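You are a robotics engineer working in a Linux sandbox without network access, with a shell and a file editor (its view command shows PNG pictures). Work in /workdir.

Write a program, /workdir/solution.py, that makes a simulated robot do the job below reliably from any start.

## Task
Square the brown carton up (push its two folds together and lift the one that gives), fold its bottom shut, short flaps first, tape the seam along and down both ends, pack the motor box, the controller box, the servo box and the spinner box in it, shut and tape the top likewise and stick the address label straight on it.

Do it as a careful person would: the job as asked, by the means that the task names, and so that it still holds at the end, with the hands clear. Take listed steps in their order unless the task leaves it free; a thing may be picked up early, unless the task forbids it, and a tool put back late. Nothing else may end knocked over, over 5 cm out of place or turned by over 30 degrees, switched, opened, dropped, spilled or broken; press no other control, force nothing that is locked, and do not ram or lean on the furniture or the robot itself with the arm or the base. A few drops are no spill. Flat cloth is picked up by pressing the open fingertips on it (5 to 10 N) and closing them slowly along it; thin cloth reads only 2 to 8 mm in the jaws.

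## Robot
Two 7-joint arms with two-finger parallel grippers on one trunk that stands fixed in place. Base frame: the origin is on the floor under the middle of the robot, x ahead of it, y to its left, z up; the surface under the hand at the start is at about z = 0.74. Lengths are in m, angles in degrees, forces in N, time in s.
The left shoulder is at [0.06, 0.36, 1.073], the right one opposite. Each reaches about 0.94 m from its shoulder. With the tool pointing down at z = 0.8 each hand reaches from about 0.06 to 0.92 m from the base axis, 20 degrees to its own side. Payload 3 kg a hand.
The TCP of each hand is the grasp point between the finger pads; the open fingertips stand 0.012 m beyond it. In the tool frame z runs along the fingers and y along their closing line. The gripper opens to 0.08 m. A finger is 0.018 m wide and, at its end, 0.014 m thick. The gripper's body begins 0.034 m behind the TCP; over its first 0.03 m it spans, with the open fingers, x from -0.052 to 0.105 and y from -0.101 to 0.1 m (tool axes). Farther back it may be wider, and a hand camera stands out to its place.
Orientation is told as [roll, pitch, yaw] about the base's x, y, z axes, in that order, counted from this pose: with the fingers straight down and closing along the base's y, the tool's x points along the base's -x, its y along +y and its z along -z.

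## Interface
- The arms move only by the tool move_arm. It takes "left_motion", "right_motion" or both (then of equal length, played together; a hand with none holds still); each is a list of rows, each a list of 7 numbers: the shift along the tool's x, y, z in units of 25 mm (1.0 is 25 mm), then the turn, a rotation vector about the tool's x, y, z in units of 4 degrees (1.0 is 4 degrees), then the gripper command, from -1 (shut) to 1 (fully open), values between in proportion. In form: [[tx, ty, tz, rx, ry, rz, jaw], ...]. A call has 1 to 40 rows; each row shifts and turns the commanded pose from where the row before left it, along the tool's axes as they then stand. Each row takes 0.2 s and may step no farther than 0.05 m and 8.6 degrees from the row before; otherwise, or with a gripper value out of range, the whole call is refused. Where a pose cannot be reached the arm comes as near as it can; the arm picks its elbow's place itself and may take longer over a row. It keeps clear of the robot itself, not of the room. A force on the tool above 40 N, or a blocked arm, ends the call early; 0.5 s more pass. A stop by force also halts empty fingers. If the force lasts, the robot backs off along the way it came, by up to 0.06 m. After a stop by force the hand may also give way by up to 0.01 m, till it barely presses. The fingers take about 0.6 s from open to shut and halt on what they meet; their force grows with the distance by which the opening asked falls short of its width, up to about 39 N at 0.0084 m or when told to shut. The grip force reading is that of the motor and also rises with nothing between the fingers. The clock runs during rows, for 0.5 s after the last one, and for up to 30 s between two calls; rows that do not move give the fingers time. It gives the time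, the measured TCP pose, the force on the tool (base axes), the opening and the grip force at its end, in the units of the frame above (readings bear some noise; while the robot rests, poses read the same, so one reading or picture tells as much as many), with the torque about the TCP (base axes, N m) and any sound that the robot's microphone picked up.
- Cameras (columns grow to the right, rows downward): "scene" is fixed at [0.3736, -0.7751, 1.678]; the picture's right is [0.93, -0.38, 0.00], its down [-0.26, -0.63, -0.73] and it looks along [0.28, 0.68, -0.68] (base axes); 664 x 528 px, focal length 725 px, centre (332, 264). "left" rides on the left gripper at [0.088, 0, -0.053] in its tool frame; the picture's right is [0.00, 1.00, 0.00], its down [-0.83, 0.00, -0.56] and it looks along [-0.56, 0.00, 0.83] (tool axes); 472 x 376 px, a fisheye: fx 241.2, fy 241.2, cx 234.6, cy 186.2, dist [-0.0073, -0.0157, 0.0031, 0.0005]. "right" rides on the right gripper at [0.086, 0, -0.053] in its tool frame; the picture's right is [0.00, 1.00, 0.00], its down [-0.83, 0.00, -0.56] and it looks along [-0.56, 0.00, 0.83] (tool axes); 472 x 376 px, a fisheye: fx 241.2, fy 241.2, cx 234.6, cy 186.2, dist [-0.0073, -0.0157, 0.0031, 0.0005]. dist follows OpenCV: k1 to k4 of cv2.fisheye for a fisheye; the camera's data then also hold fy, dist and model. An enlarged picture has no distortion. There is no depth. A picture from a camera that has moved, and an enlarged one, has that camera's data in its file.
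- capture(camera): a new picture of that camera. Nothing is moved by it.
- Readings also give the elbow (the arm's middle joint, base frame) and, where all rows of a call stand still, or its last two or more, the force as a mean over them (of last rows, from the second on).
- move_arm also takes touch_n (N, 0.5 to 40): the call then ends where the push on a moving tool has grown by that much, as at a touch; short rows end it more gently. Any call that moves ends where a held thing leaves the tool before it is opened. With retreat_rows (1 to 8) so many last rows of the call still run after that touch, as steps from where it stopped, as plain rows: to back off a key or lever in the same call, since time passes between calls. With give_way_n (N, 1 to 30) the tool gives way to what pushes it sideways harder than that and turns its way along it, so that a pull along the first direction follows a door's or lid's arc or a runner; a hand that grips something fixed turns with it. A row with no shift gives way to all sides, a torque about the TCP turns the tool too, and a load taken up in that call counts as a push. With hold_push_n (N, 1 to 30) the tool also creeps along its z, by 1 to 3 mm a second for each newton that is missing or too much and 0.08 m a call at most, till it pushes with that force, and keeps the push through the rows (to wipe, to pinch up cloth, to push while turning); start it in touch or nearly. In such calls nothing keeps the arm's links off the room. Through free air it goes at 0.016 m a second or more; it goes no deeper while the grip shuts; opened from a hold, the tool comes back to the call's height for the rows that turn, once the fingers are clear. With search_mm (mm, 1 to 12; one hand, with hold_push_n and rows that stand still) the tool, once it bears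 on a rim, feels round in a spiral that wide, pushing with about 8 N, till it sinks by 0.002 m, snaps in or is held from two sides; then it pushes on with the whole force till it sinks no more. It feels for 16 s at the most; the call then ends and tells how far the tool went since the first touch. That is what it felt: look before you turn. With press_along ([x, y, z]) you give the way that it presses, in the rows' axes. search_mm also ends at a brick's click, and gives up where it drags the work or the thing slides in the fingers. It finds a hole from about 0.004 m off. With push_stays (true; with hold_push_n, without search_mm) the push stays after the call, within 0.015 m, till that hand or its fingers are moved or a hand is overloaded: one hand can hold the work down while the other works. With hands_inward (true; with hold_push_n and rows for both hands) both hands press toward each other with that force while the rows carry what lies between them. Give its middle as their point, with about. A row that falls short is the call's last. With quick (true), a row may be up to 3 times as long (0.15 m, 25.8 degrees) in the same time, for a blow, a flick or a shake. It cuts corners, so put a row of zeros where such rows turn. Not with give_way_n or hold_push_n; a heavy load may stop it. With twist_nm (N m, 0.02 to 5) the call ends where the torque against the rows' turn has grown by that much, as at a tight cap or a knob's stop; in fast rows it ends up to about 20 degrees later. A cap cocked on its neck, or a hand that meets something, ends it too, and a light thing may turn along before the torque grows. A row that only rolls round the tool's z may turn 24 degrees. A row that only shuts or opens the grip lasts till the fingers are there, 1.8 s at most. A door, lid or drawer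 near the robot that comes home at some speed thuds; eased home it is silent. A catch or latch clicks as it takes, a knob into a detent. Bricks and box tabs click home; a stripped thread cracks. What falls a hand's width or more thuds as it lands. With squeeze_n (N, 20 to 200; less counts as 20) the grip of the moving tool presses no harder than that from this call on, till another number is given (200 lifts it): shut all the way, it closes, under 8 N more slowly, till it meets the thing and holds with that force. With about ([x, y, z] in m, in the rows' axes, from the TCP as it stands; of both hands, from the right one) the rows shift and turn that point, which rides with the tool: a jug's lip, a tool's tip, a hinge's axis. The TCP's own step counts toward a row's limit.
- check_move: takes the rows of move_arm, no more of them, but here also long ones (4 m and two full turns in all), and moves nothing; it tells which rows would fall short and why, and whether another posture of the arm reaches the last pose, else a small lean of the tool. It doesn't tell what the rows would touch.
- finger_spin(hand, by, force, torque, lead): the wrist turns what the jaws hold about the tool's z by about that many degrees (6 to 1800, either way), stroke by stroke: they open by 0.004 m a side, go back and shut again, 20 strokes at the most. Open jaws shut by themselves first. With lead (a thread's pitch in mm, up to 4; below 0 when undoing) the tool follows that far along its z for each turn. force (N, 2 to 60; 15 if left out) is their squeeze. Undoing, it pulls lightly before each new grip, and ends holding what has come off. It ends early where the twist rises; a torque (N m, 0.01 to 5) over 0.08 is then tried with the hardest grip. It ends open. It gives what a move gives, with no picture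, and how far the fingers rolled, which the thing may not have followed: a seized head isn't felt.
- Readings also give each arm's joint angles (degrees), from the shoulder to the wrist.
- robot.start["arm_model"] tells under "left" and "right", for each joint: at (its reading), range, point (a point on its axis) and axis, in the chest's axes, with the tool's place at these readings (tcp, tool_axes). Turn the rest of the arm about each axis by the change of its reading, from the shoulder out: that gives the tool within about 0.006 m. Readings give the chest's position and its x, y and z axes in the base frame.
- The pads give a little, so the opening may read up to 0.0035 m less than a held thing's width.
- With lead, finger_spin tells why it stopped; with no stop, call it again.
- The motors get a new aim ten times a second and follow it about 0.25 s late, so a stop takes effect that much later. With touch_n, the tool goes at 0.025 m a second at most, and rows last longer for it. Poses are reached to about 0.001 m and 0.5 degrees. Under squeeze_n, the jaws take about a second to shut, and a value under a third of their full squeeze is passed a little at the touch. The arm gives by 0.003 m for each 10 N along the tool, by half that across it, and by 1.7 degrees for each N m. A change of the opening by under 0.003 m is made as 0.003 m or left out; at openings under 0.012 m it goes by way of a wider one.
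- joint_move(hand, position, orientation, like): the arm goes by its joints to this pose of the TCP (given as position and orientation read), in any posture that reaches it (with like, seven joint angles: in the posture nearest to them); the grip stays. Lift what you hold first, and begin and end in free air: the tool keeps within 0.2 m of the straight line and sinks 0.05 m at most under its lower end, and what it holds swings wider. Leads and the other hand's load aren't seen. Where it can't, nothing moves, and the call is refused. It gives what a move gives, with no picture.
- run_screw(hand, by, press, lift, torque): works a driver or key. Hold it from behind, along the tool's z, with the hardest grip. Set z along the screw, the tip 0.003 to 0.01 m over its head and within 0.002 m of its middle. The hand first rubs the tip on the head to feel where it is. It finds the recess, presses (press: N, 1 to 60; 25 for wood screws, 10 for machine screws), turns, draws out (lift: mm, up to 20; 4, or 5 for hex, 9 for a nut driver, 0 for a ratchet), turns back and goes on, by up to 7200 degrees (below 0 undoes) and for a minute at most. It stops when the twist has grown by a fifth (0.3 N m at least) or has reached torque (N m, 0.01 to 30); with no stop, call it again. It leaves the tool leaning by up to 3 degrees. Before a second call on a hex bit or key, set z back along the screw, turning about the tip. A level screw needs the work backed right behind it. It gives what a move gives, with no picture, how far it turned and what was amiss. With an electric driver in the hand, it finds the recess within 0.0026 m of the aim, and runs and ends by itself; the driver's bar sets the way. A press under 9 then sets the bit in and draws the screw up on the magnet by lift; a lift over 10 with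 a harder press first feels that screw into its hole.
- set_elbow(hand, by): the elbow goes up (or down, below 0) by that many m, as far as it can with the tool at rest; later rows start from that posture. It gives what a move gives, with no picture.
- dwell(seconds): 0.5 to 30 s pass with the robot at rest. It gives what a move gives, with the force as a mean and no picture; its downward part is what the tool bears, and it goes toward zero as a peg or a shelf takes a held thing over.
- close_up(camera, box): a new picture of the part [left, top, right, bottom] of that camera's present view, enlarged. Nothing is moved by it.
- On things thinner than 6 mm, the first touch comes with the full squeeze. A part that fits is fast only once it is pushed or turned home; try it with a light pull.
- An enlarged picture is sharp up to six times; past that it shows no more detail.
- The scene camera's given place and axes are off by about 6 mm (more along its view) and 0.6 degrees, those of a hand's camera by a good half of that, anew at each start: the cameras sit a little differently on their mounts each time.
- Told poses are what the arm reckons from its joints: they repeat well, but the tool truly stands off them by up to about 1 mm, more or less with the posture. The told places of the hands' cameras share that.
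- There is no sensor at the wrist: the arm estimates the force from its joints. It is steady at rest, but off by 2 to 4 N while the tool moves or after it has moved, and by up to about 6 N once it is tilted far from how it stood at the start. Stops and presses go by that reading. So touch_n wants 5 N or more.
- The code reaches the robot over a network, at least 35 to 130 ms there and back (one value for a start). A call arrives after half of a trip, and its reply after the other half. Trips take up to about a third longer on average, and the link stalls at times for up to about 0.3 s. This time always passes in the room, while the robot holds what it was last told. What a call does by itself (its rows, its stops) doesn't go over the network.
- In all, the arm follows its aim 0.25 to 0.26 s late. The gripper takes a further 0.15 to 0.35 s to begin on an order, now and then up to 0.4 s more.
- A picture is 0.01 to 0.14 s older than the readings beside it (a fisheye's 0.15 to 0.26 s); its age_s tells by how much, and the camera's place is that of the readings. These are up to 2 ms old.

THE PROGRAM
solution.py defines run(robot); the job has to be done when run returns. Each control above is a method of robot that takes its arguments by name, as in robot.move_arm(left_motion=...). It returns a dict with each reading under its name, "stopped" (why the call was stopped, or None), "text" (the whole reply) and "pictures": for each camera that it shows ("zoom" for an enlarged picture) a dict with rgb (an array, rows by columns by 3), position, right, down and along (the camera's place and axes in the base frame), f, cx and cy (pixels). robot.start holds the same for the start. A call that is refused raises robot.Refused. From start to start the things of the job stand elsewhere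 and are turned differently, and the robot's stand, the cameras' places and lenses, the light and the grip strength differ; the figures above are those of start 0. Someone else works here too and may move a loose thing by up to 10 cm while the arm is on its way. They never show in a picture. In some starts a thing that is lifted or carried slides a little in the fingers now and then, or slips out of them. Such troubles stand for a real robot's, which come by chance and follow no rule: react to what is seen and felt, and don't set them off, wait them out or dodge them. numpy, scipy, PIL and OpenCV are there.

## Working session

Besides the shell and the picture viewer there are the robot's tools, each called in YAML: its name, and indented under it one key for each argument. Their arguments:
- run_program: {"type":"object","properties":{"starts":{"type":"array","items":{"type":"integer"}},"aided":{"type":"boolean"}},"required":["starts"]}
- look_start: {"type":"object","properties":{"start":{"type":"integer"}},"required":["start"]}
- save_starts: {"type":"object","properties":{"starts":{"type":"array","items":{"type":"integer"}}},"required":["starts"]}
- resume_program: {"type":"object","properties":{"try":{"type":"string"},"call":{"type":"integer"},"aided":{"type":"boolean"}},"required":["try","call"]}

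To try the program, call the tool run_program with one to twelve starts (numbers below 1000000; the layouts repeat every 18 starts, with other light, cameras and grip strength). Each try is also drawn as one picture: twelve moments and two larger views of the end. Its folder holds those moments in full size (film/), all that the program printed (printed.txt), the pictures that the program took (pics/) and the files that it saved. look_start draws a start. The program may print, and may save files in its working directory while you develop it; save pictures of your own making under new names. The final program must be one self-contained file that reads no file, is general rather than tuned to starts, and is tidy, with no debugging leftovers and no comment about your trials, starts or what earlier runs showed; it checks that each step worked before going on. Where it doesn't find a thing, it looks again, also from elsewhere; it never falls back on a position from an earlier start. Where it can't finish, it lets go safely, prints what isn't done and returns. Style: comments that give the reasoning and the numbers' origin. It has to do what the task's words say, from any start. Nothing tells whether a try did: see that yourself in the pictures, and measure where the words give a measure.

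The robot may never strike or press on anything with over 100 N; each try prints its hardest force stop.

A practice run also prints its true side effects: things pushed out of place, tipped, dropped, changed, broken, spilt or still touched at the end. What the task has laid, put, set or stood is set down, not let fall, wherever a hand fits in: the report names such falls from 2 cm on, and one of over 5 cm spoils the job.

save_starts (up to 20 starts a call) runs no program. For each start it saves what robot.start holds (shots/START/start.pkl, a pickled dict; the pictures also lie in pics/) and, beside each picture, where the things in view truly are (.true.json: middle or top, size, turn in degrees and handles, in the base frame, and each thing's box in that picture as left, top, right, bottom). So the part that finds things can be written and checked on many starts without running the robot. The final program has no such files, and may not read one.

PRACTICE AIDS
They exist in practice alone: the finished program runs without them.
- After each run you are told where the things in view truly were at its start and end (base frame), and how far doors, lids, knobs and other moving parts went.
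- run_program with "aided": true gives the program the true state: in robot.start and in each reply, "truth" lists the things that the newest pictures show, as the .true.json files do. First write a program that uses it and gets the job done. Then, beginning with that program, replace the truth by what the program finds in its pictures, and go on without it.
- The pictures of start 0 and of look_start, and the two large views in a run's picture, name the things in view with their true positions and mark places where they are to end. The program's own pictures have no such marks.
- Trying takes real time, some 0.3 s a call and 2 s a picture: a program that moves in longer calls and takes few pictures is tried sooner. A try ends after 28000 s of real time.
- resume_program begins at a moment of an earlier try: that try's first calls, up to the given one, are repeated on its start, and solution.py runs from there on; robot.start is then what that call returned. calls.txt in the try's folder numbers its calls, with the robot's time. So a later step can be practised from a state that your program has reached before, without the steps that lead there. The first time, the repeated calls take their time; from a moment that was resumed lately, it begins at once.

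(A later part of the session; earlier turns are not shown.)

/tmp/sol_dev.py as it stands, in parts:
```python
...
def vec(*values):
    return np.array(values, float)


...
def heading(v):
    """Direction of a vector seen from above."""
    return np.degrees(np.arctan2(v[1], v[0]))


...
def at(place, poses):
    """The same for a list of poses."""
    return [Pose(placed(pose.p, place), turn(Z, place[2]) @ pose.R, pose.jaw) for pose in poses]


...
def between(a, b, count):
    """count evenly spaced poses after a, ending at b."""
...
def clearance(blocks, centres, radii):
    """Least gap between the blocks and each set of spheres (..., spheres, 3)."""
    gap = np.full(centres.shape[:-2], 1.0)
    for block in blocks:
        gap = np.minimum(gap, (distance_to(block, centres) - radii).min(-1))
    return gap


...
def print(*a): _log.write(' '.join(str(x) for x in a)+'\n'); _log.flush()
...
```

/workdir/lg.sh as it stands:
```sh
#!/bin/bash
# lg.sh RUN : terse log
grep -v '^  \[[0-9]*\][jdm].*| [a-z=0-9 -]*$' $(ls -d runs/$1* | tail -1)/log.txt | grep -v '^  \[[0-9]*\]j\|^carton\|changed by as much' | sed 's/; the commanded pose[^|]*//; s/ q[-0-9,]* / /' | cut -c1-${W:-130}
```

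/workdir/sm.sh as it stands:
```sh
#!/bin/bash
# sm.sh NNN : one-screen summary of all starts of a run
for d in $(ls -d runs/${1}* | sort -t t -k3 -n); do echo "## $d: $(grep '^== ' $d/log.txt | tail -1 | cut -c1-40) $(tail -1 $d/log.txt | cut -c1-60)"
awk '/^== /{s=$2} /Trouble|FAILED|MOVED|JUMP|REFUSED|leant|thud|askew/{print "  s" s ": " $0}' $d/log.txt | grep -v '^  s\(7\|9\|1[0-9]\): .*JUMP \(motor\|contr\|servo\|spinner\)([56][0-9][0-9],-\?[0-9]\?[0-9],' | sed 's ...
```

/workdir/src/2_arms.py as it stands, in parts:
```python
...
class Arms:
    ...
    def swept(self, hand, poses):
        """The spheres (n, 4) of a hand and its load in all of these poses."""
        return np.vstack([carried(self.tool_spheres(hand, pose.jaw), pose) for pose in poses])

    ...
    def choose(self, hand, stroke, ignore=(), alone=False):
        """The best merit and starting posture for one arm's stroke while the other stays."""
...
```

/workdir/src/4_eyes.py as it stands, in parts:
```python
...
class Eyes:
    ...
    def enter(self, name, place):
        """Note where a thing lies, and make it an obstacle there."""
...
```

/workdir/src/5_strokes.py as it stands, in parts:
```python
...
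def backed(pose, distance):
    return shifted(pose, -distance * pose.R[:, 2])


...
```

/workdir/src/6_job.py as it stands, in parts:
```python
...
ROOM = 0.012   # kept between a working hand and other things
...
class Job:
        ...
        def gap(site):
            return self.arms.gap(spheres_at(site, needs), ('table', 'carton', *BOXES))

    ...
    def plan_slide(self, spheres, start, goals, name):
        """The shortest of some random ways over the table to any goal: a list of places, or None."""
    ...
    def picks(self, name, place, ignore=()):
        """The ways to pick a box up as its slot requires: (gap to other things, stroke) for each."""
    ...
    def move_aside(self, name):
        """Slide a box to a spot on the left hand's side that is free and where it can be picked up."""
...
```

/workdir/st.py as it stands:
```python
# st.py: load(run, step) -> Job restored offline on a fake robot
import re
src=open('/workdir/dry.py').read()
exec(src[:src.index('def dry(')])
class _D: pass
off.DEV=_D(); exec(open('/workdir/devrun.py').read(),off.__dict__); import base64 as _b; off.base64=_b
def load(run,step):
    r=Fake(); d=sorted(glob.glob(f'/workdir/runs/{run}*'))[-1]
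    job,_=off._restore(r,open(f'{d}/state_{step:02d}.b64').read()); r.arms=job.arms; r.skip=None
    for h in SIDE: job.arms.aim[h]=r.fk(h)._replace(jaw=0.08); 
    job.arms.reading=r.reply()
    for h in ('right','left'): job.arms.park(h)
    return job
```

run_program:
  starts: [67,69,74,75,76,77,78,79,80,81]
  aided: true

```text
start 67: the program ran to its end; ended at 1221 s after 785 calls; force stops 0; side effects: none; picture: runs/109_start67/film.png
truly, at the start (base frame, m): brown carton middle [0.707, -0.029, 0.742], turned -98.0 degrees; motor box middle [0.718, 0.164, 0.759], turned -77.0 degrees; brown carton inside top [0.666, -0.023, 0.818], turned -98.0 degrees; controller box middle [0.767, 0.252, 0.752], turned 82.0 degrees; servo box middle [0.524, 0.128, 0.755], turned -22.0 degrees; spinner box middle [0.565, 0.222, 0.76], turned 37.0 degrees; address label middle [0.919, 0.304, 0.815], turned -96.0 degrees; brown carton back bottom flap middle [0.6, -0.165, 0.751], turned to 0.0 degrees (shut 90.0, open 0.0); brown carton back wall middle [0.686, -0.177, 0.751], turned to 178.0 degrees (shut 90.0, open 0.0); brown carton back top flap middle [0.771, -0.19, 0.751], turned to 0.0 degrees (shut 90.0, open 0.0); brown carton front bottom flap middle [0.622, -0.016, 0.742], turned to 0.0 degrees (shut 90.0, open 0.0); brown carton left bottom flap middle [0.631, 0.018, 0.748], turned to 0.0 degrees (shut 90.0, open 0.0); red tape gun middle [0.722, -0.396, 0.769], turned -11.0 degrees; brown carton left wall middle [0.712, 0.006, 0.748], turned to 2.0 degrees (shut 90.0, open 0.0); brown carton front top flap middle [0.793, -0.041, 0.742], turned to 0.0 degrees (shut 90.0, open 0.0); brown carton left top flap middle [0.794, -0.006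, 0.748], turned to 0.0 degrees (shut 90.0, open 0.0)
truly, at the end (base frame, m): brown carton middle [0.602, -0.106, 0.79], turned 176.0 degrees; motor box middle [0.609, 0.0, 0.763], turned -3.0 degrees; controller box middle [0.609, -0.002, 0.794], turned 177.0 degrees; servo box middle [0.606, -0.079, 0.759], turned 86.0 degrees; spinner box middle [0.606, -0.078, 0.794], turned 86.0 degrees; address label middle [0.611, 0.012, 0.84], turned -93.0 degrees; brown carton front top flap middle [0.605, -0.067, 0.838], turned to 90.7 degrees (shut 90.0, open 0.0); brown carton right top flap middle [0.533, -0.024, 0.829], turned to 97.2 degrees (shut 90.0, open 0.0); brown carton right wall middle [0.495, -0.022, 0.79], turned to 89.5 degrees (shut 90.0, open 0.0); brown carton back top flap middle [0.608, 0.01, 0.838], turned to 90.7 degrees (shut 90.0, open 0.0); brown carton back wall middle [0.611, 0.048, 0.79], turned to 90.5 degrees (shut 90.0, open 0.0)
truly, parts that move: brown carton back bottom flap turns from 90 (shut) to 0 (open) degrees: 0 at the start, -0.3 to 90.9 on the way, 90 at the end; brown carton back wall turns from 90 (shut) to 0 (open) degrees: 178 at the start, 45 to 178 on the way, 90.5 at the end; brown carton back top flap turns from 90 (shut) to 0 (open) degrees: 0 at the start, -137 to 90.8 on the way, 90.7 at the end; brown carton front bottom flap turns from 90 (shut) to 0 (open) degrees: 0 at the start, 0 to 90.9 on the way, 90.3 at the end; brown carton left bottom flap turns from 90 (shut) to 0 (open) degrees: 0 at the start, 0 to 172 on the way, 96.4 at the end; brown carton left wall turns from 90 (shut) to 0 (open) degrees: 2 at the start, 2 to 135 on the way, 89.5 at the end; brown carton front top flap turns from 90 (shut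) to 0 (open) degrees: 0 at the start, -139.3 to 90.9 on the way, 90.7 at the end; brown carton left top flap turns from 90 (shut) to 0 (open) degrees: 0 at the start, 0 to 172 on the way, 99.9 at the end

start 69: the program ran to its end; ended at 1154 s after 718 calls; force stops 0; side effects: none; picture: runs/109_start69/film.png
truly, at the start (base frame, m): brown carton middle [0.557, -0.014, 0.742], turned -97.0 degrees; motor box middle [0.553, 0.176, 0.759], turned 133.0 degrees; brown carton inside top [0.515, -0.009, 0.818], turned -97.0 degrees; controller box middle [0.615, 0.366, 0.752], turned 172.0 degrees; servo box middle [0.74, 0.17, 0.755], turned 126.0 degrees; spinner box middle [0.753, 0.278, 0.76], turned 90.0 degrees; address label middle [0.868, 0.314, 0.815], turned -92.0 degrees; brown carton back top flap middle [0.624, -0.174, 0.751], turned to 0.0 degrees (shut 90.0, open 0.0); brown carton right top flap middle [0.615, -0.208, 0.744], turned to -0.0 degrees (shut 90.0, open 0.0); brown carton back wall middle [0.538, -0.163, 0.751], turned to 178.0 degrees (shut 90.0, open 0.0); brown carton front top flap middle [0.643, -0.025, 0.742], turned to 0.0 degrees (shut 90.0, open 0.0); brown carton right wall middle [0.534, -0.198, 0.744], turned to 2.0 degrees (shut 90.0, open 0.0); brown carton left top flap middle [0.643, 0.01, 0.748], turned to 0.0 degrees (shut 90.0, open 0.0); brown carton left wall middle [0.561, 0.021, 0.748], turned to 2.0 degrees (shut 90.0, open 0.0); brown carton left bottom flap middle [0.48, 0.031, 0.748], turned to 0.0 degrees (shut 90.0, open 0.0); brown carton back bottom flap middle [0.452, -0.152, 0.751], turned to 0.0 degrees (shut 90.0, open 0.0)
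truly, at the end (base frame, m): brown carton middle [0.593, -0.094, 0.79], turned 174.0 degrees; motor box middle [0.605, 0.014, 0.763], turned -6.0 degrees; controller box middle [0.605, 0.009, 0.794], turned 174.0 degrees; servo box middle [0.596, -0.067, 0.759], turned 83.0 degrees; spinner box middle [0.597, -0.064, 0.794], turned -7.0 degrees; address label middle [0.606, 0.023, 0.84], turned -96.0 degrees; red tape gun middle [0.642, -0.412, 0.769], turned 36.0 degrees; brown carton front top flap middle [0.597, -0.056, 0.838], turned to 90.8 degrees (shut 90.0, open 0.0); brown carton right top flap middle [0.527, -0.009, 0.829], turned to 98.0 degrees (shut 90.0, open 0.0); brown carton back top flap middle [0.605, 0.021, 0.838], turned to 90.7 degrees (shut 90.0, open 0.0); brown carton back wall middle [0.609, 0.059, 0.79], turned to 90.4 degrees (shut 90.0, open 0.0)
truly, parts that move: brown carton back top flap turns from 90 (shut) to 0 (open) degrees: 0 at the start, -137.3 to 90.8 on the way, 90.7 at the end; brown carton right top flap turns from 90 (shut) to 0 (open) degrees: -0 at the start, -0 to 168.6 on the way, 98 at the end; brown carton back wall turns from 90 (shut) to 0 (open) degrees: 178 at the start, 45 to 178 on the way, 90.4 at the end; brown carton front top flap turns from 90 (shut) to 0 (open) degrees: 0 at the start, -136.5 to 90.9 on the way, 90.8 at the end; brown carton right wall turns from 90 (shut) to 0 (open) degrees: 2 at the start, 2 to 135 on the way, 89.6 at the end; brown carton left top flap turns from 90 (shut) to 0 (open) degrees: 0 at the start, 0 to 172 on the way, 100.2 at the end; brown carton left wall turns from 90 (shut) to 0 (open) degrees: 2 at the start, 2 to 135 on the way, 89.6 at the end; brown carton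 left bottom flap turns from 90 (shut) to 0 (open) degrees: 0 at the start, 0 to 172 on the way, 96.9 at the end

start 74: the program ran to its end; ended at 1074 s after 695 calls; force stops 0; side effects: none; picture: runs/109_start74/film.png
truly, at the start (base frame, m): motor box middle [0.718, 0.281, 0.759], turned 69.0 degrees; brown carton inside top [0.587, 0.1, 0.818], turned -155.0 degrees; controller box middle [0.512, 0.359, 0.752], turned -147.0 degrees; servo box middle [0.736, 0.4, 0.755], turned -24.0 degrees; spinner box middle [0.604, 0.267, 0.76], turned -110.0 degrees; address label middle [0.864, 0.293, 0.815], turned -97.0 degrees; brown carton back top flap middle [0.507, -0.08, 0.751], turned to 0.0 degrees (shut 90.0, open 0.0); brown carton back wall middle [0.47, -0.002, 0.751], turned to 178.0 degrees (shut 90.0, open 0.0); brown carton back bottom flap middle [0.433, 0.076, 0.751], turned to 0.0 degrees (shut 90.0, open 0.0); brown carton right bottom flap middle [0.403, 0.057, 0.744], turned to -0.0 degrees (shut 90.0, open 0.0); brown carton left bottom flap middle [0.602, 0.151, 0.748], turned to 0.0 degrees (shut 90.0, open 0.0); brown carton front bottom flap middle [0.568, 0.14, 0.742], turned to 0.0 degrees (shut 90.0, open 0.0); brown carton front top flap middle [0.642, -0.016, 0.742], turned to 0.0 degrees (shut 90.0, open 0.0); brown carton left top flap middle [0.672, 0.002, 0.748], turned to 0.0 degrees (shut 90.0, open 0.0); brown carton left wall middle [0.637, 0.077, 0.748], turned to 2.0 degrees (shut 90.0, open 0.0); red tape gun middle [0.618, -0.339, 0.769], turned 1.0 degrees
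truly, at the end (base frame, m): brown carton middle [0.599, -0.068, 0.79], turned 179.0 degrees; motor box middle [0.597, 0.038, 0.763], turned 180.0 degrees; controller box middle [0.598, 0.036, 0.794], turned -1.0 degrees; servo box middle [0.598, -0.041, 0.759], turned 89.0 degrees; spinner box middle [0.597, -0.04, 0.794], turned -91.0 degrees; address label middle [0.6, 0.049, 0.84], turned -91.0 degrees; red tape gun middle [0.62, -0.338, 0.769], turned 1.0 degrees; brown carton back top flap middle [0.597, 0.047, 0.838], turned to 90.6 degrees (shut 90.0, open 0.0); brown carton back wall middle [0.598, 0.086, 0.79], turned to 91.5 degrees (shut 90.0, open 0.0); brown carton right top flap middle [0.524, 0.011, 0.828], turned to 99.5 degrees (shut 90.0, open 0.0); brown carton front top flap middle [0.599, -0.03, 0.838], turned to 90.6 degrees (shut 90.0, open 0.0); brown carton right wall middle [0.486, 0.011, 0.79], turned to 88.5 degrees (shut 90.0, open 0.0)
truly, parts that move: brown carton back top flap turns from 90 (shut) to 0 (open) degrees: 0 at the start, -137.6 to 90.7 on the way, 90.6 at the end; brown carton back wall turns from 90 (shut) to 0 (open) degrees: 178 at the start, 45 to 178 on the way, 91.5 at the end; brown carton back bottom flap turns from 90 (shut) to 0 (open) degrees: 0 at the start, -0.2 to 90.8 on the way, 90 at the end; brown carton right bottom flap turns from 90 (shut) to 0 (open) degrees: -0 at the start, -0 to 172 on the way, 96.3 at the end; brown carton left bottom flap turns from 90 (shut) to 0 (open) degrees: 0 at the start, 0 to 172 on the way, 96.1 at the end; brown carton front bottom flap turns from 90 (shut) to 0 (open) degrees: 0 at the start, 0 to 90.8 on the way, 90.1 at the end; brown carton front top flap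 turns from 90 (shut) to 0 (open) degrees: 0 at the start, -137.1 to 90.7 on the way, 90.6 at the end; brown carton left top flap turns from 90 (shut) to 0 (open) degrees: 0 at the start, 0 to 172 on the way, 99.9 at the end

start 75: the program ran to its end; ended at 1217 s after 770 calls; force stops 0; side effects: none; picture: runs/109_start75/film.png
truly, at the start (base frame, m): motor box middle [0.65, 0.242, 0.759], turned -59.0 degrees; brown carton inside top [0.594, 0.047, 0.818], turned -119.0 degrees; controller box middle [0.481, 0.228, 0.752], turned 159.0 degrees; servo box middle [0.716, 0.462, 0.755], turned -64.0 degrees; spinner box middle [0.671, 0.333, 0.76], turned 46.0 degrees; address label middle [0.84, 0.385, 0.815], turned -94.0 degrees; brown carton back wall middle [0.559, -0.105, 0.751], turned to 178.0 degrees (shut 90.0, open 0.0); brown carton back bottom flap middle [0.483, -0.063, 0.751], turned to 0.0 degrees (shut 90.0, open 0.0); brown carton front bottom flap middle [0.555, 0.068, 0.742], turned to 0.0 degrees (shut 90.0, open 0.0); brown carton left wall middle [0.648, 0.058, 0.748], turned to 2.0 degrees (shut 90.0, open 0.0); brown carton right wall middle [0.542, -0.136, 0.744], turned to 2.0 degrees (shut 90.0, open 0.0); brown carton left bottom flap middle [0.575, 0.097, 0.748], turned to 0.0 degrees (shut 90.0, open 0.0); brown carton back top flap middle [0.635, -0.146, 0.751], turned to 0.0 degrees (shut 90.0, open 0.0); brown carton right bottom flap middle [0.47, -0.096, 0.744], turned to -0.0 degrees (shut 90.0, open 0.0); brown carton front top flap middle [0.707, -0.014, 0.742], turned to 0.0 degrees (shut 90.0, open 0.0); brown carton left top flap middle [0.72, 0.018, 0.748], turned to 0.0 degrees (shut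 90.0, open 0.0)
truly, at the end (base frame, m): brown carton middle [0.587, -0.082, 0.79], turned 177.0 degrees; motor box middle [0.591, 0.027, 0.762], turned 176.0 degrees; controller box middle [0.59, 0.021, 0.793], turned -4.0 degrees; servo box middle [0.586, -0.056, 0.759], turned 87.0 degrees; spinner box middle [0.586, -0.051, 0.793], turned 177.0 degrees; address label middle [0.593, 0.033, 0.84], turned -93.0 degrees; red tape gun middle [0.649, -0.373, 0.769], turned -8.0 degrees; brown carton front top flap middle [0.589, -0.044, 0.838], turned to 90.5 degrees (shut 90.0, open 0.0); brown carton back top flap middle [0.589, 0.034, 0.838], turned to 90.3 degrees (shut 90.0, open 0.0); brown carton back wall middle [0.591, 0.072, 0.79], turned to 91.5 degrees (shut 90.0, open 0.0); brown carton right top flap middle [0.515, 0.0, 0.829], turned to 97.1 degrees (shut 90.0, open 0.0)
truly, parts that move: brown carton back wall turns from 90 (shut) to 0 (open) degrees: 178 at the start, 45 to 178 on the way, 91.5 at the end; brown carton back bottom flap turns from 90 (shut) to 0 (open) degrees: 0 at the start, -0.2 to 90.8 on the way, 90 at the end; brown carton front bottom flap turns from 90 (shut) to 0 (open) degrees: 0 at the start, 0 to 90.7 on the way, 90 at the end; brown carton left wall turns from 90 (shut) to 0 (open) degrees: 2 at the start, 2 to 135 on the way, 88.5 at the end; brown carton right wall turns from 90 (shut) to 0 (open) degrees: 2 at the start, 2 to 135 on the way, 88.5 at the end; brown carton left bottom flap turns from 90 (shut) to 0 (open) degrees: 0 at the start, 0 to 171.3 on the way, 95.5 at the end; brown carton back top flap turns from 90 (shut) to 0 (open) degrees: 0 at the start, -137 to 90.6 on the way, 90.3 at the end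; brown carton right bottom flap turns from 90 (shut) to 0 (open) degrees: -0 at the start, -0 to 172 on the way, 96.2 at the end

start 76: the program ran to its end; ended at 1103 s after 675 calls; force stops 0; side effects: none; picture: runs/109_start76/film.png
truly, at the start (base frame, m): motor box middle [0.642, 0.247, 0.759], turned -56.0 degrees; brown carton inside top [0.567, 0.052, 0.818], turned -116.0 degrees; controller box middle [0.504, 0.298, 0.752], turned -170.0 degrees; servo box middle [0.77, 0.236, 0.755], turned -74.0 degrees; spinner box middle [0.676, 0.379, 0.76], turned 49.0 degrees; address label middle [0.945, 0.223, 0.815], turned -80.0 degrees; brown carton back wall middle [0.539, -0.101, 0.751], turned to 178.0 degrees (shut 90.0, open 0.0); brown carton right wall middle [0.524, -0.133, 0.744], turned to 2.0 degrees (shut 90.0, open 0.0); brown carton back bottom flap middle [0.462, -0.063, 0.751], turned to 0.0 degrees (shut 90.0, open 0.0); brown carton right bottom flap middle [0.45, -0.097, 0.744], turned to -0.0 degrees (shut 90.0, open 0.0); brown carton back top flap middle [0.617, -0.139, 0.751], turned to 0.0 degrees (shut 90.0, open 0.0); brown carton right top flap middle [0.598, -0.169, 0.744], turned to -0.0 degrees (shut 90.0, open 0.0); brown carton front bottom flap middle [0.528, 0.071, 0.742], turned to 0.0 degrees (shut 90.0, open 0.0); brown carton left wall middle [0.621, 0.065, 0.748], turned to 2.0 degrees (shut 90.0, open 0.0); brown carton front top flap middle [0.683, -0.005, 0.742], turned to 0.0 degrees (shut 90.0, open 0.0); brown carton left bottom flap middle [0.547, 0.101, 0.748], turned to 0.0 degrees (shut 90.0, open 0.0)
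truly, at the end (base frame, m): brown carton middle [0.613, -0.07, 0.79], turned 179.0 degrees; motor box middle [0.614, 0.039, 0.762], turned 179.0 degrees; controller box middle [0.615, 0.034, 0.793], turned -1.0 degrees; servo box middle [0.614, -0.043, 0.758], turned -92.0 degrees; spinner box middle [0.613, -0.04, 0.793], turned 179.0 degrees; address label middle [0.614, 0.047, 0.84], turned -91.0 degrees; brown carton back top flap middle [0.611, 0.046, 0.838], turned to 90.5 degrees (shut 90.0, open 0.0); red tape gun middle [0.682, -0.396, 0.769], turned 21.0 degrees; brown carton back wall middle [0.612, 0.084, 0.79], turned to 92.0 degrees (shut 90.0, open 0.0); brown carton right top flap middle [0.539, 0.01, 0.828], turned to 99.2 degrees (shut 90.0, open 0.0); brown carton front top flap middle [0.614, -0.032, 0.838], turned to 90.5 degrees (shut 90.0, open 0.0); brown carton right wall middle [0.501, 0.01, 0.79], turned to 88.0 degrees (shut 90.0, open 0.0)
truly, parts that move: brown carton back wall turns from 90 (shut) to 0 (open) degrees: 178 at the start, 45 to 178 on the way, 92 at the end; brown carton right wall turns from 90 (shut) to 0 (open) degrees: 2 at the start, 2 to 135 on the way, 88 at the end; brown carton back bottom flap turns from 90 (shut) to 0 (open) degrees: 0 at the start, -0.4 to 90.7 on the way, 90 at the end; brown carton right bottom flap turns from 90 (shut) to 0 (open) degrees: -0 at the start, -0 to 172 on the way, 96.6 at the end; brown carton back top flap turns from 90 (shut) to 0 (open) degrees: 0 at the start, -138 to 90.6 on the way, 90.5 at the end; brown carton right top flap turns from 90 (shut) to 0 (open) degrees: -0 at the start, -0 to 171.3 on the way, 99.2 at the end; brown carton front bottom flap turns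 from 90 (shut) to 0 (open) degrees: 0 at the start, 0 to 90.7 on the way, 90 at the end; brown carton left wall turns from 90 (shut) to 0 (open) degrees: 2 at the start, 2 to 135 on the way, 88 at the end

start 77: the program ran to its end; ended at 1233 s after 786 calls; force stops 0; side effects: none; picture: runs/109_start77/film.png
truly, at the start (base frame, m): brown carton middle [0.598, -0.01, 0.742], turned -94.0 degrees; motor box middle [0.652, 0.223, 0.759], turned -98.0 degrees; brown carton inside top [0.556, -0.007, 0.818], turned -94.0 degrees; controller box middle [0.585, 0.351, 0.752], turned 89.0 degrees; servo box middle [0.74, 0.32, 0.755], turned -107.0 degrees; spinner box middle [0.901, 0.407, 0.76], turned -39.0 degrees; address label middle [0.865, 0.241, 0.815], turned -90.0 degrees; brown carton back wall middle [0.586, -0.16, 0.751], turned to 178.0 degrees (shut 90.0, open 0.0); brown carton back top flap middle [0.673, -0.166, 0.751], turned to 0.0 degrees (shut 90.0, open 0.0); brown carton right wall middle [0.584, -0.195, 0.744], turned to 2.0 degrees (shut 90.0, open 0.0); brown carton back bottom flap middle [0.5, -0.153, 0.751], turned to 0.0 degrees (shut 90.0, open 0.0); brown carton right top flap middle [0.666, -0.201, 0.744], turned to -0.0 degrees (shut 90.0, open 0.0); brown carton front top flap middle [0.684, -0.017, 0.742], turned to 0.0 degrees (shut 90.0, open 0.0); brown carton left wall middle [0.6, 0.025, 0.748], turned to 2.0 degrees (shut 90.0, open 0.0); brown carton right bottom flap middle [0.502, -0.189, 0.744], turned to -0.0 degrees (shut 90.0, open 0.0); brown carton left top flap middle [0.683, 0.019, 0.748], turned to 0.0 degrees (shut 90.0, open 0.0)
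truly, at the end (base frame, m): brown carton middle [0.602, -0.066, 0.79], turned 178.0 degrees; motor box middle [0.604, 0.043, 0.763], turned -2.0 degrees; controller box middle [0.604, 0.038, 0.794], turned 178.0 degrees; servo box middle [0.601, -0.039, 0.759], turned -92.0 degrees; spinner box middle [0.601, -0.036, 0.794], turned 178.0 degrees; address label middle [0.605, 0.052, 0.84], turned -91.0 degrees; brown carton back top flap middle [0.603, 0.05, 0.838], turned to 90.6 degrees (shut 90.0, open 0.0); brown carton back wall middle [0.604, 0.088, 0.79], turned to 91.3 degrees (shut 90.0, open 0.0); brown carton right top flap middle [0.529, 0.014, 0.828], turned to 99.7 degrees (shut 90.0, open 0.0); brown carton front top flap middle [0.603, -0.028, 0.838], turned to 90.6 degrees (shut 90.0, open 0.0); brown carton right wall middle [0.491, 0.015, 0.79], turned to 88.7 degrees (shut 90.0, open 0.0)
truly, parts that move: brown carton back wall turns from 90 (shut) to 0 (open) degrees: 178 at the start, 45 to 178 on the way, 91.3 at the end; brown carton back top flap turns from 90 (shut) to 0 (open) degrees: 0 at the start, -137.7 to 90.8 on the way, 90.6 at the end; brown carton right wall turns from 90 (shut) to 0 (open) degrees: 2 at the start, 2 to 135 on the way, 88.7 at the end; brown carton back bottom flap turns from 90 (shut) to 0 (open) degrees: 0 at the start, -0.5 to 90.8 on the way, 90 at the end; brown carton right top flap turns from 90 (shut) to 0 (open) degrees: -0 at the start, -0 to 172 on the way, 99.7 at the end; brown carton front top flap turns from 90 (shut) to 0 (open) degrees: 0 at the start, -137.5 to 90.8 on the way, 90.6 at the end; brown carton left wall turns from 90 (shut) to 0 (open) degrees: 2 at the start, 2 to 135 on the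 way, 88.7 at the end; brown carton right bottom flap turns from 90 (shut) to 0 (open) degrees: -0 at the start, -0 to 171.2 on the way, 95.3 at the end

start 78: the program ran to its end; ended at 1113 s after 720 calls; force stops 0; side effects: none; picture: runs/109_start78/film.png
truly, at the start (base frame, m): motor box middle [0.636, 0.189, 0.759], turned 162.0 degrees; brown carton inside top [0.687, -0.015, 0.818], turned -151.0 degrees; controller box middle [0.635, 0.364, 0.752], turned 169.0 degrees; servo box middle [0.807, 0.161, 0.755], turned -153.0 degrees; spinner box middle [0.72, 0.228, 0.76], turned 134.0 degrees; address label middle [0.867, 0.338, 0.815], turned -109.0 degrees; brown carton back wall middle [0.575, -0.124, 0.751], turned to 178.0 degrees (shut 90.0, open 0.0); brown carton right wall middle [0.544, -0.141, 0.744], turned to 2.0 degrees (shut 90.0, open 0.0); brown carton back bottom flap middle [0.534, -0.048, 0.751], turned to 0.0 degrees (shut 90.0, open 0.0); brown carton right bottom flap middle [0.505, -0.068, 0.744], turned to -0.0 degrees (shut 90.0, open 0.0); brown carton back top flap middle [0.617, -0.2, 0.751], turned to 0.0 degrees (shut 90.0, open 0.0); brown carton right top flap middle [0.584, -0.213, 0.744], turned to -0.0 degrees (shut 90.0, open 0.0); brown carton front bottom flap middle [0.666, 0.024, 0.742], turned to 0.0 degrees (shut 90.0, open 0.0); brown carton front top flap middle [0.748, -0.128, 0.742], turned to 0.0 degrees (shut 90.0, open 0.0); brown carton left wall middle [0.738, -0.035, 0.748], turned to 2.0 degrees (shut 90.0, open 0.0); brown carton left bottom flap middle [0.698, 0.037, 0.748], turned to 0.0 degrees (shut 90.0, open 0.0)
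truly, at the end (base frame, m): brown carton middle [0.596, -0.089, 0.79], turned 177.0 degrees; motor box middle [0.602, 0.019, 0.763], turned -4.0 degrees; controller box middle [0.602, 0.013, 0.794], turned 177.0 degrees; servo box middle [0.598, -0.063, 0.759], turned 87.0 degrees; spinner box middle [0.598, -0.063, 0.794], turned 177.0 degrees; address label middle [0.604, 0.029, 0.84], turned -94.0 degrees; brown carton front top flap middle [0.599, -0.051, 0.838], turned to 90.6 degrees (shut 90.0, open 0.0); brown carton back top flap middle [0.6, 0.026, 0.838], turned to 90.7 degrees (shut 90.0, open 0.0); brown carton right top flap middle [0.526, -0.007, 0.828], turned to 99.8 degrees (shut 90.0, open 0.0); brown carton back wall middle [0.603, 0.064, 0.79], turned to 91.2 degrees (shut 90.0, open 0.0)
truly, parts that move: brown carton back wall turns from 90 (shut) to 0 (open) degrees: 178 at the start, 45 to 178 on the way, 91.2 at the end; brown carton right wall turns from 90 (shut) to 0 (open) degrees: 2 at the start, 2 to 135 on the way, 88.8 at the end; brown carton back bottom flap turns from 90 (shut) to 0 (open) degrees: 0 at the start, 0 to 90.8 on the way, 90 at the end; brown carton right bottom flap turns from 90 (shut) to 0 (open) degrees: -0 at the start, -0 to 170.2 on the way, 94.8 at the end; brown carton back top flap turns from 90 (shut) to 0 (open) degrees: 0 at the start, -139 to 90.8 on the way, 90.7 at the end; brown carton right top flap turns from 90 (shut) to 0 (open) degrees: -0 at the start, -0 to 171.8 on the way, 99.8 at the end; brown carton front bottom flap turns from 90 (shut) to 0 (open) degrees: 0 at the start, 0 to 90.8 on the way, 90.2 at the end; brown carton front top flap turns from 90 (shut) to 0 (open) degrees: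 0 at the start, -138.4 to 90.7 on the way, 90.6 at the end

start 79: the program ran to its end; ended at 1091 s after 700 calls; force stops 0; side effects: none; picture: runs/109_start79/film.png
truly, at the start (base frame, m): motor box middle [0.69, 0.205, 0.759], turned -90.0 degrees; brown carton inside top [0.62, 0.046, 0.818], turned -170.0 degrees; controller box middle [0.503, 0.197, 0.752], turned -101.0 degrees; servo box middle [0.79, 0.185, 0.755], turned -85.0 degrees; spinner box middle [0.775, 0.323, 0.76], turned 117.0 degrees; address label middle [0.881, 0.315, 0.815], turned -71.0 degrees; brown carton back wall middle [0.48, -0.022, 0.751], turned to 178.0 degrees (shut 90.0, open 0.0); brown carton right top flap middle [0.46, -0.109, 0.744], turned to -0.0 degrees (shut 90.0, open 0.0); brown carton back top flap middle [0.496, -0.107, 0.751], turned to 0.0 degrees (shut 90.0, open 0.0); brown carton right bottom flap middle [0.431, 0.053, 0.744], turned to -0.0 degrees (shut 90.0, open 0.0); brown carton back bottom flap middle [0.465, 0.063, 0.751], turned to 0.0 degrees (shut 90.0, open 0.0); brown carton front top flap middle [0.643, -0.08, 0.742], turned to 0.0 degrees (shut 90.0, open 0.0); brown carton front bottom flap middle [0.612, 0.09, 0.742], turned to 0.0 degrees (shut 90.0, open 0.0); brown carton left wall middle [0.662, 0.011, 0.748], turned to 2.0 degrees (shut 90.0, open 0.0); brown carton left top flap middle [0.677, -0.07, 0.748], turned to 0.0 degrees (shut 90.0, open 0.0); brown carton left bottom flap middle [0.648, 0.092, 0.748], turned to 0.0 degrees (shut 90.0, open 0.0)
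truly, at the end (base frame, m): brown carton middle [0.61, -0.072, 0.79], turned 180.0 degrees; motor box middle [0.609, 0.035, 0.763], turned 0.0 degrees; brown carton inside top [0.611, 0.005, 0.748], turned 180.0 degrees; controller box middle [0.608, 0.031, 0.794], turned 0.0 degrees; servo box middle [0.819, 0.262, 0.755], turned -85.0 degrees; spinner box middle [0.775, 0.323, 0.76], turned 117.0 degrees; address label middle [0.881, 0.315, 0.815], turned -71.0 degrees; brown carton back top flap middle [0.606, 0.118, 0.848], turned to -75.3 degrees (shut 90.0, open 0.0); brown carton front top flap middle [0.61, -0.109, 0.847], turned to -76.1 degrees (shut 90.0, open 0.0); brown carton right top flap middle [0.496, 0.005, 0.872], turned to -0.0 degrees (shut 90.0, open 0.0); brown carton back wall middle [0.605, 0.081, 0.79], turned to 92.3 degrees (shut 90.0, open 0.0)
truly, parts that move: brown carton back wall turns from 90 (shut) to 0 (open) degrees: 178 at the start, 45 to 178 on the way, 92.3 at the end; brown carton right top flap turns from 90 (shut) to 0 (open) degrees: -0 at the start, -0 to -0 on the way, -0 at the end; brown carton back top flap turns from 90 (shut) to 0 (open) degrees: 0 at the start, -136.7 to 1.7 on the way, -75.3 at the end; brown carton right bottom flap turns from 90 (shut) to 0 (open) degrees: -0 at the start, -0 to 172 on the way, 97.1 at the end; brown carton back bottom flap turns from 90 (shut) to 0 (open) degrees: 0 at the start, -0.3 to 90.8 on the way, 90.4 at the end; brown carton front top flap turns from 90 (shut) to 0 (open) degrees: 0 at the start, -138 to 2.1 on the way, -76.1 at the end; brown carton front bottom flap turns from 90 (shut) to 0 (open) degrees: 0 at the start, 0 to 90.8 on the way, 90.4 at the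 end; brown carton left wall turns from 90 (shut) to 0 (open) degrees: 2 at the start, 2 to 135 on the way, 87.7 at the end

start 80: the program ran to its end; ended at 1128 s after 716 calls; force stops 0; side effects: none; picture: runs/109_start80/film.png
truly, at the start (base frame, m): brown carton middle [0.654, 0.02, 0.742], turned -85.0 degrees; motor box middle [0.651, 0.214, 0.759], turned -144.0 degrees; brown carton inside top [0.612, 0.017, 0.818], turned -85.0 degrees; controller box middle [0.634, 0.334, 0.752], turned 117.0 degrees; servo box middle [0.609, 0.429, 0.755], turned 112.0 degrees; spinner box middle [0.778, 0.22, 0.76], turned 163.0 degrees; address label middle [0.782, 0.378, 0.815], turned -103.0 degrees; brown carton front bottom flap middle [0.568, 0.013, 0.742], turned to 0.0 degrees (shut 90.0, open 0.0); brown carton left bottom flap middle [0.569, 0.049, 0.748], turned to 0.0 degrees (shut 90.0, open 0.0); brown carton back bottom flap middle [0.58, -0.136, 0.751], turned to 0.0 degrees (shut 90.0, open 0.0); brown carton right bottom flap middle [0.587, -0.171, 0.744], turned to -0.0 degrees (shut 90.0, open 0.0); brown carton left wall middle [0.651, 0.055, 0.748], turned to 2.0 degrees (shut 90.0, open 0.0); brown carton back wall middle [0.666, -0.129, 0.751], turned to 178.0 degrees (shut 90.0, open 0.0); brown carton left top flap middle [0.733, 0.062, 0.748], turned to 0.0 degrees (shut 90.0, open 0.0); brown carton front top flap middle [0.74, 0.027, 0.742], turned to 0.0 degrees (shut 90.0, open 0.0); brown carton back top flap middle [0.752, -0.122, 0.751], turned to 0.0 degrees (shut 90.0, open 0.0)
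truly, at the end (base frame, m): brown carton middle [0.595, -0.075, 0.79], turned 178.0 degrees; motor box middle [0.597, 0.031, 0.763], turned -2.0 degrees; controller box middle [0.598, 0.028, 0.794], turned 178.0 degrees; servo box middle [0.596, -0.048, 0.759], turned -93.0 degrees; spinner box middle [0.594, -0.047, 0.794], turned -3.0 degrees; address label middle [0.601, 0.041, 0.84], turned -92.0 degrees; red tape gun middle [0.601, -0.31, 0.769], turned -2.0 degrees; brown carton back top flap middle [0.597, 0.041, 0.838], turned to 90.7 degrees (shut 90.0, open 0.0); brown carton front top flap middle [0.597, -0.037, 0.838], turned to 90.7 degrees (shut 90.0, open 0.0); brown carton back wall middle [0.599, 0.079, 0.79], turned to 91.1 degrees (shut 90.0, open 0.0); brown carton right top flap middle [0.523, 0.006, 0.828], turned to 98.8 degrees (shut 90.0, open 0.0)
truly, parts that move: brown carton front bottom flap turns from 90 (shut) to 0 (open) degrees: 0 at the start, 0 to 90.8 on the way, 90.2 at the end; brown carton left bottom flap turns from 90 (shut) to 0 (open) degrees: 0 at the start, 0 to 172 on the way, 96.7 at the end; brown carton back bottom flap turns from 90 (shut) to 0 (open) degrees: 0 at the start, -0.1 to 90.8 on the way, 90 at the end; brown carton right bottom flap turns from 90 (shut) to 0 (open) degrees: -0 at the start, -0 to 172 on the way, 96.1 at the end; brown carton left wall turns from 90 (shut) to 0 (open) degrees: 2 at the start, 2 to 135 on the way, 88.9 at the end; brown carton back wall turns from 90 (shut) to 0 (open) degrees: 178 at the start, 45 to 178 on the way, 91.1 at the end; brown carton left top flap turns from 90 (shut) to 0 (open) degrees: 0 at the start, 0 to 172 on the way, 99.9 at the end; brown carton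 front top flap turns from 90 (shut) to 0 (open) degrees: 0 at the start, -137.4 to 90.8 on the way, 90.7 at the end

start 81: the program ran to its end; ended at 1199 s after 777 calls; force stops 0; side effects: none; picture: runs/109_start81/film.png
truly, at the start (base frame, m): motor box middle [0.817, 0.448, 0.759], turned 75.0 degrees; brown carton inside top [0.587, 0.026, 0.818], turned -92.0 degrees; controller box middle [0.644, 0.224, 0.752], turned -69.0 degrees; servo box middle [0.678, 0.417, 0.755], turned -117.0 degrees; spinner box middle [0.756, 0.274, 0.76], turned 7.0 degrees; address label middle [0.906, 0.37, 0.815], turned -89.0 degrees; brown carton back bottom flap middle [0.537, -0.122, 0.751], turned to 0.0 degrees (shut 90.0, open 0.0); brown carton front bottom flap middle [0.543, 0.028, 0.742], turned to 0.0 degrees (shut 90.0, open 0.0); brown carton left bottom flap middle [0.548, 0.063, 0.748], turned to 0.0 degrees (shut 90.0, open 0.0); brown carton back wall middle [0.623, -0.126, 0.751], turned to 178.0 degrees (shut 90.0, open 0.0); brown carton left wall middle [0.63, 0.059, 0.748], turned to 2.0 degrees (shut 90.0, open 0.0); brown carton back top flap middle [0.709, -0.129, 0.751], turned to 0.0 degrees (shut 90.0, open 0.0)
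truly, at the end (base frame, m): brown carton middle [0.607, -0.078, 0.79], turned -180.0 degrees; motor box middle [0.605, 0.026, 0.763], turned 1.0 degrees; controller box middle [0.604, 0.025, 0.794], turned -179.0 degrees; servo box middle [0.605, -0.051, 0.759], turned -90.0 degrees; spinner box middle [0.607, -0.049, 0.794], turned 91.0 degrees; address label middle [0.607, 0.04, 0.84], turned -89.0 degrees; brown carton back top flap middle [0.604, 0.037, 0.838], turned to 90.7 degrees (shut 90.0, open 0.0); brown carton front top flap middle [0.607, -0.04, 0.838], turned to 90.7 degrees (shut 90.0, open 0.0); brown carton back wall middle [0.603, 0.076, 0.79], turned to 91.2 degrees (shut 90.0, open 0.0); red tape gun middle [0.702, -0.32, 0.769], turned 27.0 degrees; brown carton right top flap middle [0.531, -0.001, 0.827], turned to 100.1 degrees (shut 90.0, open 0.0)
truly, parts that move: brown carton back bottom flap turns from 90 (shut) to 0 (open) degrees: 0 at the start, -0.2 to 90.8 on the way, 90 at the end; brown carton front bottom flap turns from 90 (shut) to 0 (open) degrees: 0 at the start, 0 to 90.9 on the way, 90.2 at the end; brown carton left bottom flap turns from 90 (shut) to 0 (open) degrees: 0 at the start, 0 to 172 on the way, 96.8 at the end; brown carton back wall turns from 90 (shut) to 0 (open) degrees: 178 at the start, 45 to 178 on the way, 91.2 at the end; brown carton left wall turns from 90 (shut) to 0 (open) degrees: 2 at the start, 2 to 135 on the way, 88.8 at the end; brown carton back top flap turns from 90 (shut) to 0 (open) degrees: 0 at the start, -138.4 to 90.8 on the way, 90.7 at the end; brown carton left top flap turns from 90 (shut) to 0 (open) degrees: 0 at the start, 0 to 171.3 on the way, 99.5 at the end; brown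 carton front top flap turns from 90 (shut) to 0 (open) degrees: 0 at the start, -135.2 to 90.8 on the way, 90.7 at the end
```

```bash
cd /workdir; N=8 ./sm.sh 109 2>&1 | cut -c1-200; W=170 ./lg.sh 109_start79 | awk '/^== 11/{p=1} p' | head -40
```

```text
## runs/109_start67: == 20 take the hands clear (after call 7 END 785 1220.5 real 668
  s16: Trouble:  5 (right hand): the held thing left the tool
  s16: [601]m R 676,-420,874 F-1,-2,1 w0 STOP  6 (right hand): the held thing left the tool|  JUMP gun(695,-425,769,y-3,t0)
  s16: Trouble:  6 (right hand): the held thing left the tool
## runs/109_start69: == 20 take the hands clear (after call 7 END 718 1154.1 real 667
## runs/109_start74: == 20 take the hands clear (after call 6 END 695 1073.6 real 609
  s12: [438]d  |  JUMP spinner(514,274,760,y-115,t0)
  s12: MOVED? left red
  s12: Trouble: the spinner box has been moved.
## runs/109_start75: == 20 take the hands clear (after call 7 END 770 1217.2 real 717
  s18: Trouble: the label is not on the carton.
## runs/109_start76: == 20 take the hands clear (after call 6 END 675 1102.9 real 2069
## runs/109_start77: == 20 take the hands clear (after call 7 END 786 1233.1 real 743
  s16: [557]m R 696,-465,988 F0,-2,-1 w0 STOP  11 (right hand): the held thing left the tool|  JUMP gun(763,-524,772,y12,t2)
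  s16: Trouble:  11 (right hand): the held thing left the tool
  s18: Trouble: the label is not on the carton.
## runs/109_start78: == 20 take the hands clear (after call 7 END 720 1113.3 real 2116
  s11: MOVED? left blue
  s11: Trouble: the servo box has been moved.
## runs/109_start79: == 11 pack the servo box (after call 457 END 700 1090.4 real 569
  s11: MOVED? left blue
  s11: Trouble: the servo box has been moved.
  s11: Trouble: the left arm has no posture for its next stroke.
  s11: FAILED Trouble('10 attempts have failed') 
## runs/109_start80: == 20 take the hands clear (after call 7 END 716 1128.3 real 640
## runs/109_start81: == 20 take the hands clear (after call 7 END 777 1199.0 real 647
  s10: MOVED? left yellow
  s10: Trouble: the controller box has been moved.
  s11: [471]j L 719,363,961 F-1,-1,-1 w44 STOP stopped (left hand): the held thing left the tool|  servo(738,397,755,y-71,t0)
  s11: Trouble: stopped (left hand): the held thing left the tool
== 11 pack the servo box (after call 457, t=756.4, real 413)
spot servo box 0.99 [ 0.79   0.185 94.98 ] err -0.3,0.3,-0.0
  [472]m L 788,199,811 F-0,-2,-1 w80  |  servo(808,233,755,y-84,t0)
  [473]d  |  servo(819,262,755,y-85,t0)
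MOVED? left blue
Trouble: the servo box has been moved.
spot servo box 0.00  
spot servo box 0.87 [ 0.822  0.26  95.268] err 2.7,-1.8,0.3
spot servo box 0.96 [  0.819   0.264 274.547] err 0.3,2.0,-0.5
spot servo box 0.99 [ 0.819  0.262 95.004] err -0.3,0.2,0.0
Trouble: the left arm has no posture for its next stroke.
spot servo box 0.99 [ 0.819  0.262 95.095] err -0.3,0.2,0.1
spot servo box 0.99 [ 0.819  0.262 95.096] err -0.3,0.2,0.1
Trouble: the left arm has no posture for its next stroke.
spot servo box 0.99 [ 0.819  0.262 95.158] err -0.2,0.0,0.2
spot servo box 0.99 [ 0.819  0.262 95.155] err -0.2,0.0,0.2
Trouble: the left arm has no posture for its next stroke.
spot servo box 0.99 [ 0.819  0.262 95.193] err -0.2,0.2,0.2
spot servo box 0.99 [ 0.819  0.262 95.199] err -0.3,0.3,0.2
Trouble: the left arm has no posture for its next stroke.
spot servo box 0.99 [ 0.819  0.262 95.252] err -0.4,0.1,0.3
spot servo box 0.99 [ 0.819  0.262 95.114] err -0.5,0.1,0.1
Trouble: the left arm has no posture for its next stroke.
spot servo box 0.99 [ 0.819  0.262 95.225] err -0.3,0.4,0.2
spot servo box 0.99 [ 0.819  0.262 95.289] err -0.2,0.1,0.3
Trouble: the left arm has no posture for its next stroke.
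spot servo box 0.99 [ 0.819  0.262 95.138] err -0.3,0.1,0.1
spot servo box 0.99 [ 0.819  0.262 95.119] err -0.2,0.2,0.1
Trouble: the left arm has no posture for its next stroke.
spot servo box 0.99 [ 0.819  0.262 95.191] err -0.3,-0.1,0.2
spot servo box 0.99 [ 0.819  0.262 95.136] err -0.2,0.0,0.1
Trouble: the left arm has no posture for its next stroke.
spot servo box 0.99 [ 0.819  0.262 95.135] err -0.1,0.3,0.1
spot servo box 0.99 [ 0.819  0.262 95.161] err -0.2,0.4,0.2
Trouble: the left arm has no posture for its next stroke.
FAILED Trouble('10 attempts have failed') 
END 700 1090.4 real 569
```

```bash
cd /workdir && cat > t21.py <<'E'
from st import *
job=load('109_start79',11); a=job.arms; e=job.eyes
name='servo box'; start=vec(0.819,0.262,95.1); e.enter(name,start); e.locate=lambda n,h: e.places[n]; e.unmoved=lambda *x:True
print({k:(v.centre.round(3),v.half.round(3),round(heading(v.R[:,0]))) for k,v in a.room.items() if 'carton' not in k and 'gun' not in k and 'col' not in k})
print('picks',[(round(g,3),round(a.choose('left',s,[name],alone=True)[0],2)) for g,s in job.picks(name,start)])
orig=job.reach_for_slide
def spy(name,outline,start,goals,grips):
    print('goals',np.array(goals).round(2).tolist())
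    for i,(hand,grip) in enumerate(grips):
        stroke = at(start, [backed(grip, 0.09), grip])
        sw=a.swept(hand, between(*stroke, 4))
        g=a.gap(sw, ('table', name))
        who=min(a.room,key=lambda k: 9 if k in('table',name) else clearance([a.room[k]],sw[:,:3],sw[:,3]))
        m=a.choose(hand,stroke,[name],alone=True)[0]
        way=job.plan_slide(np.vstack([outline, a.swept(hand, [grip])]), start, goals, name) if g>=ROOM/2 else None
        m2=None
        if way is not None:
            s2=stroke+[at(place, [grip])[0] for place in way] + at(way[-1], [backed(grip, 0.09)]); m2=round(a.choose(hand,s2,[name],alone=True)[0],2)
        print(i,round(g,3),who,round(m,2),way is not None and way[-1].round(2),m2)
    raise SystemExit
job.reach_for_slide=spy
job.move_aside(name)
E
python3 t21.py; ls runs/109_start79/pics | tail -3
```

```text
{'table': (array([0.7 , 0.  , 0.24]), array([1. , 1.5, 0.5]), 0), 'mast': (array([-0.08,  0.  ,  1.34]), array([0.08, 0.08, 0.6 ]), 0), 'left wall': (array([0.65 , 0.642, 1.49 ]), array([1.  , 0.1 , 0.75]), 0), 'leaflet': (array([1.014, 0.01 , 0.784]), array([0.1  , 0.215, 0.212]), -1), 'far wall': (array([1.174, 0.   , 1.49 ]), array([0.1 , 1.  , 0.75]), 0), 'feeder': (array([0.922, 0.33 , 0.777]), array([0.054, 0.059, 0.037]), 18), 'label': (array([0.88 , 0.316, 0.816]), array([0.045, 0.03 , 0.001]), 18), 'servo box': (array([0.819, 0.262, 0.755]), array([0.024, 0.031, 0.015]), 95), 'spinner box': (array([0.775, 0.323, 0.76 ]), array([0.022, 0.022, 0.02 ]), -63)}
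picks [(np.float64(-0.002), np.float64(0.67)), (np.float64(-0.017), np.float64(0.94))]
goals [[0.67, 0.27, 95.1], [0.65, 0.27, 95.1], [0.65, 0.29, 95.1], [0.65, 0.32, 95.1], [0.72, 0.42, 95.1], [0.77, 0.44, 95.1]]
0 -0.005 label 0.85 False None
1 -0.013 label 0.96 False None
2 -0.0 label 0.94 False None
3 -0.0 label 0.94 False None
4 0.0 feeder 0.71 False None
5 0.0 feeder 0.71 False None
6 -0.003 label 0.72 False None
7 -0.006 label 0.72 False None
8 0.002 label 0.71 False None
9 0.002 label 0.7 False None
10 -0.006 label 0.5 False None
11 -0.007 label 0.78 False None
12 -0.005 leaflet 0.28 False None
13 0.003 label 0.89 False None
14 -0.004 label 0.94 False None
15 0.015 carton 3 0.92 [ 0.67  0.27 95.1 ] -0.16
16 -0.019 label -1.0 False None
17 -0.016 leaflet -1.0 False None
18 -0.011 label 0.71 False None
19 -0.012 leaflet -1.0 False None
20 0.011 label 0.52 False None
21 -0.01 label 0.93 False None
22 -0.003 carton 3 0.3 False None
23 -0.047 feeder -1.0 False None
24 -0.035 leaflet -1.0 False None
25 -0.02 label -0.55 False None
26 -0.017 leaflet -1.0 False None
27 0.007 carton 3 0.45 False None
28 -0.02 label 0.58 False None
29 0.001 carton 3 -0.54 False None
30 -0.05 feeder -1.0 False None
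31 -0.06 leaflet -1.0 False None
747_zoom.png
750_zoom.json
750_zoom.png
```

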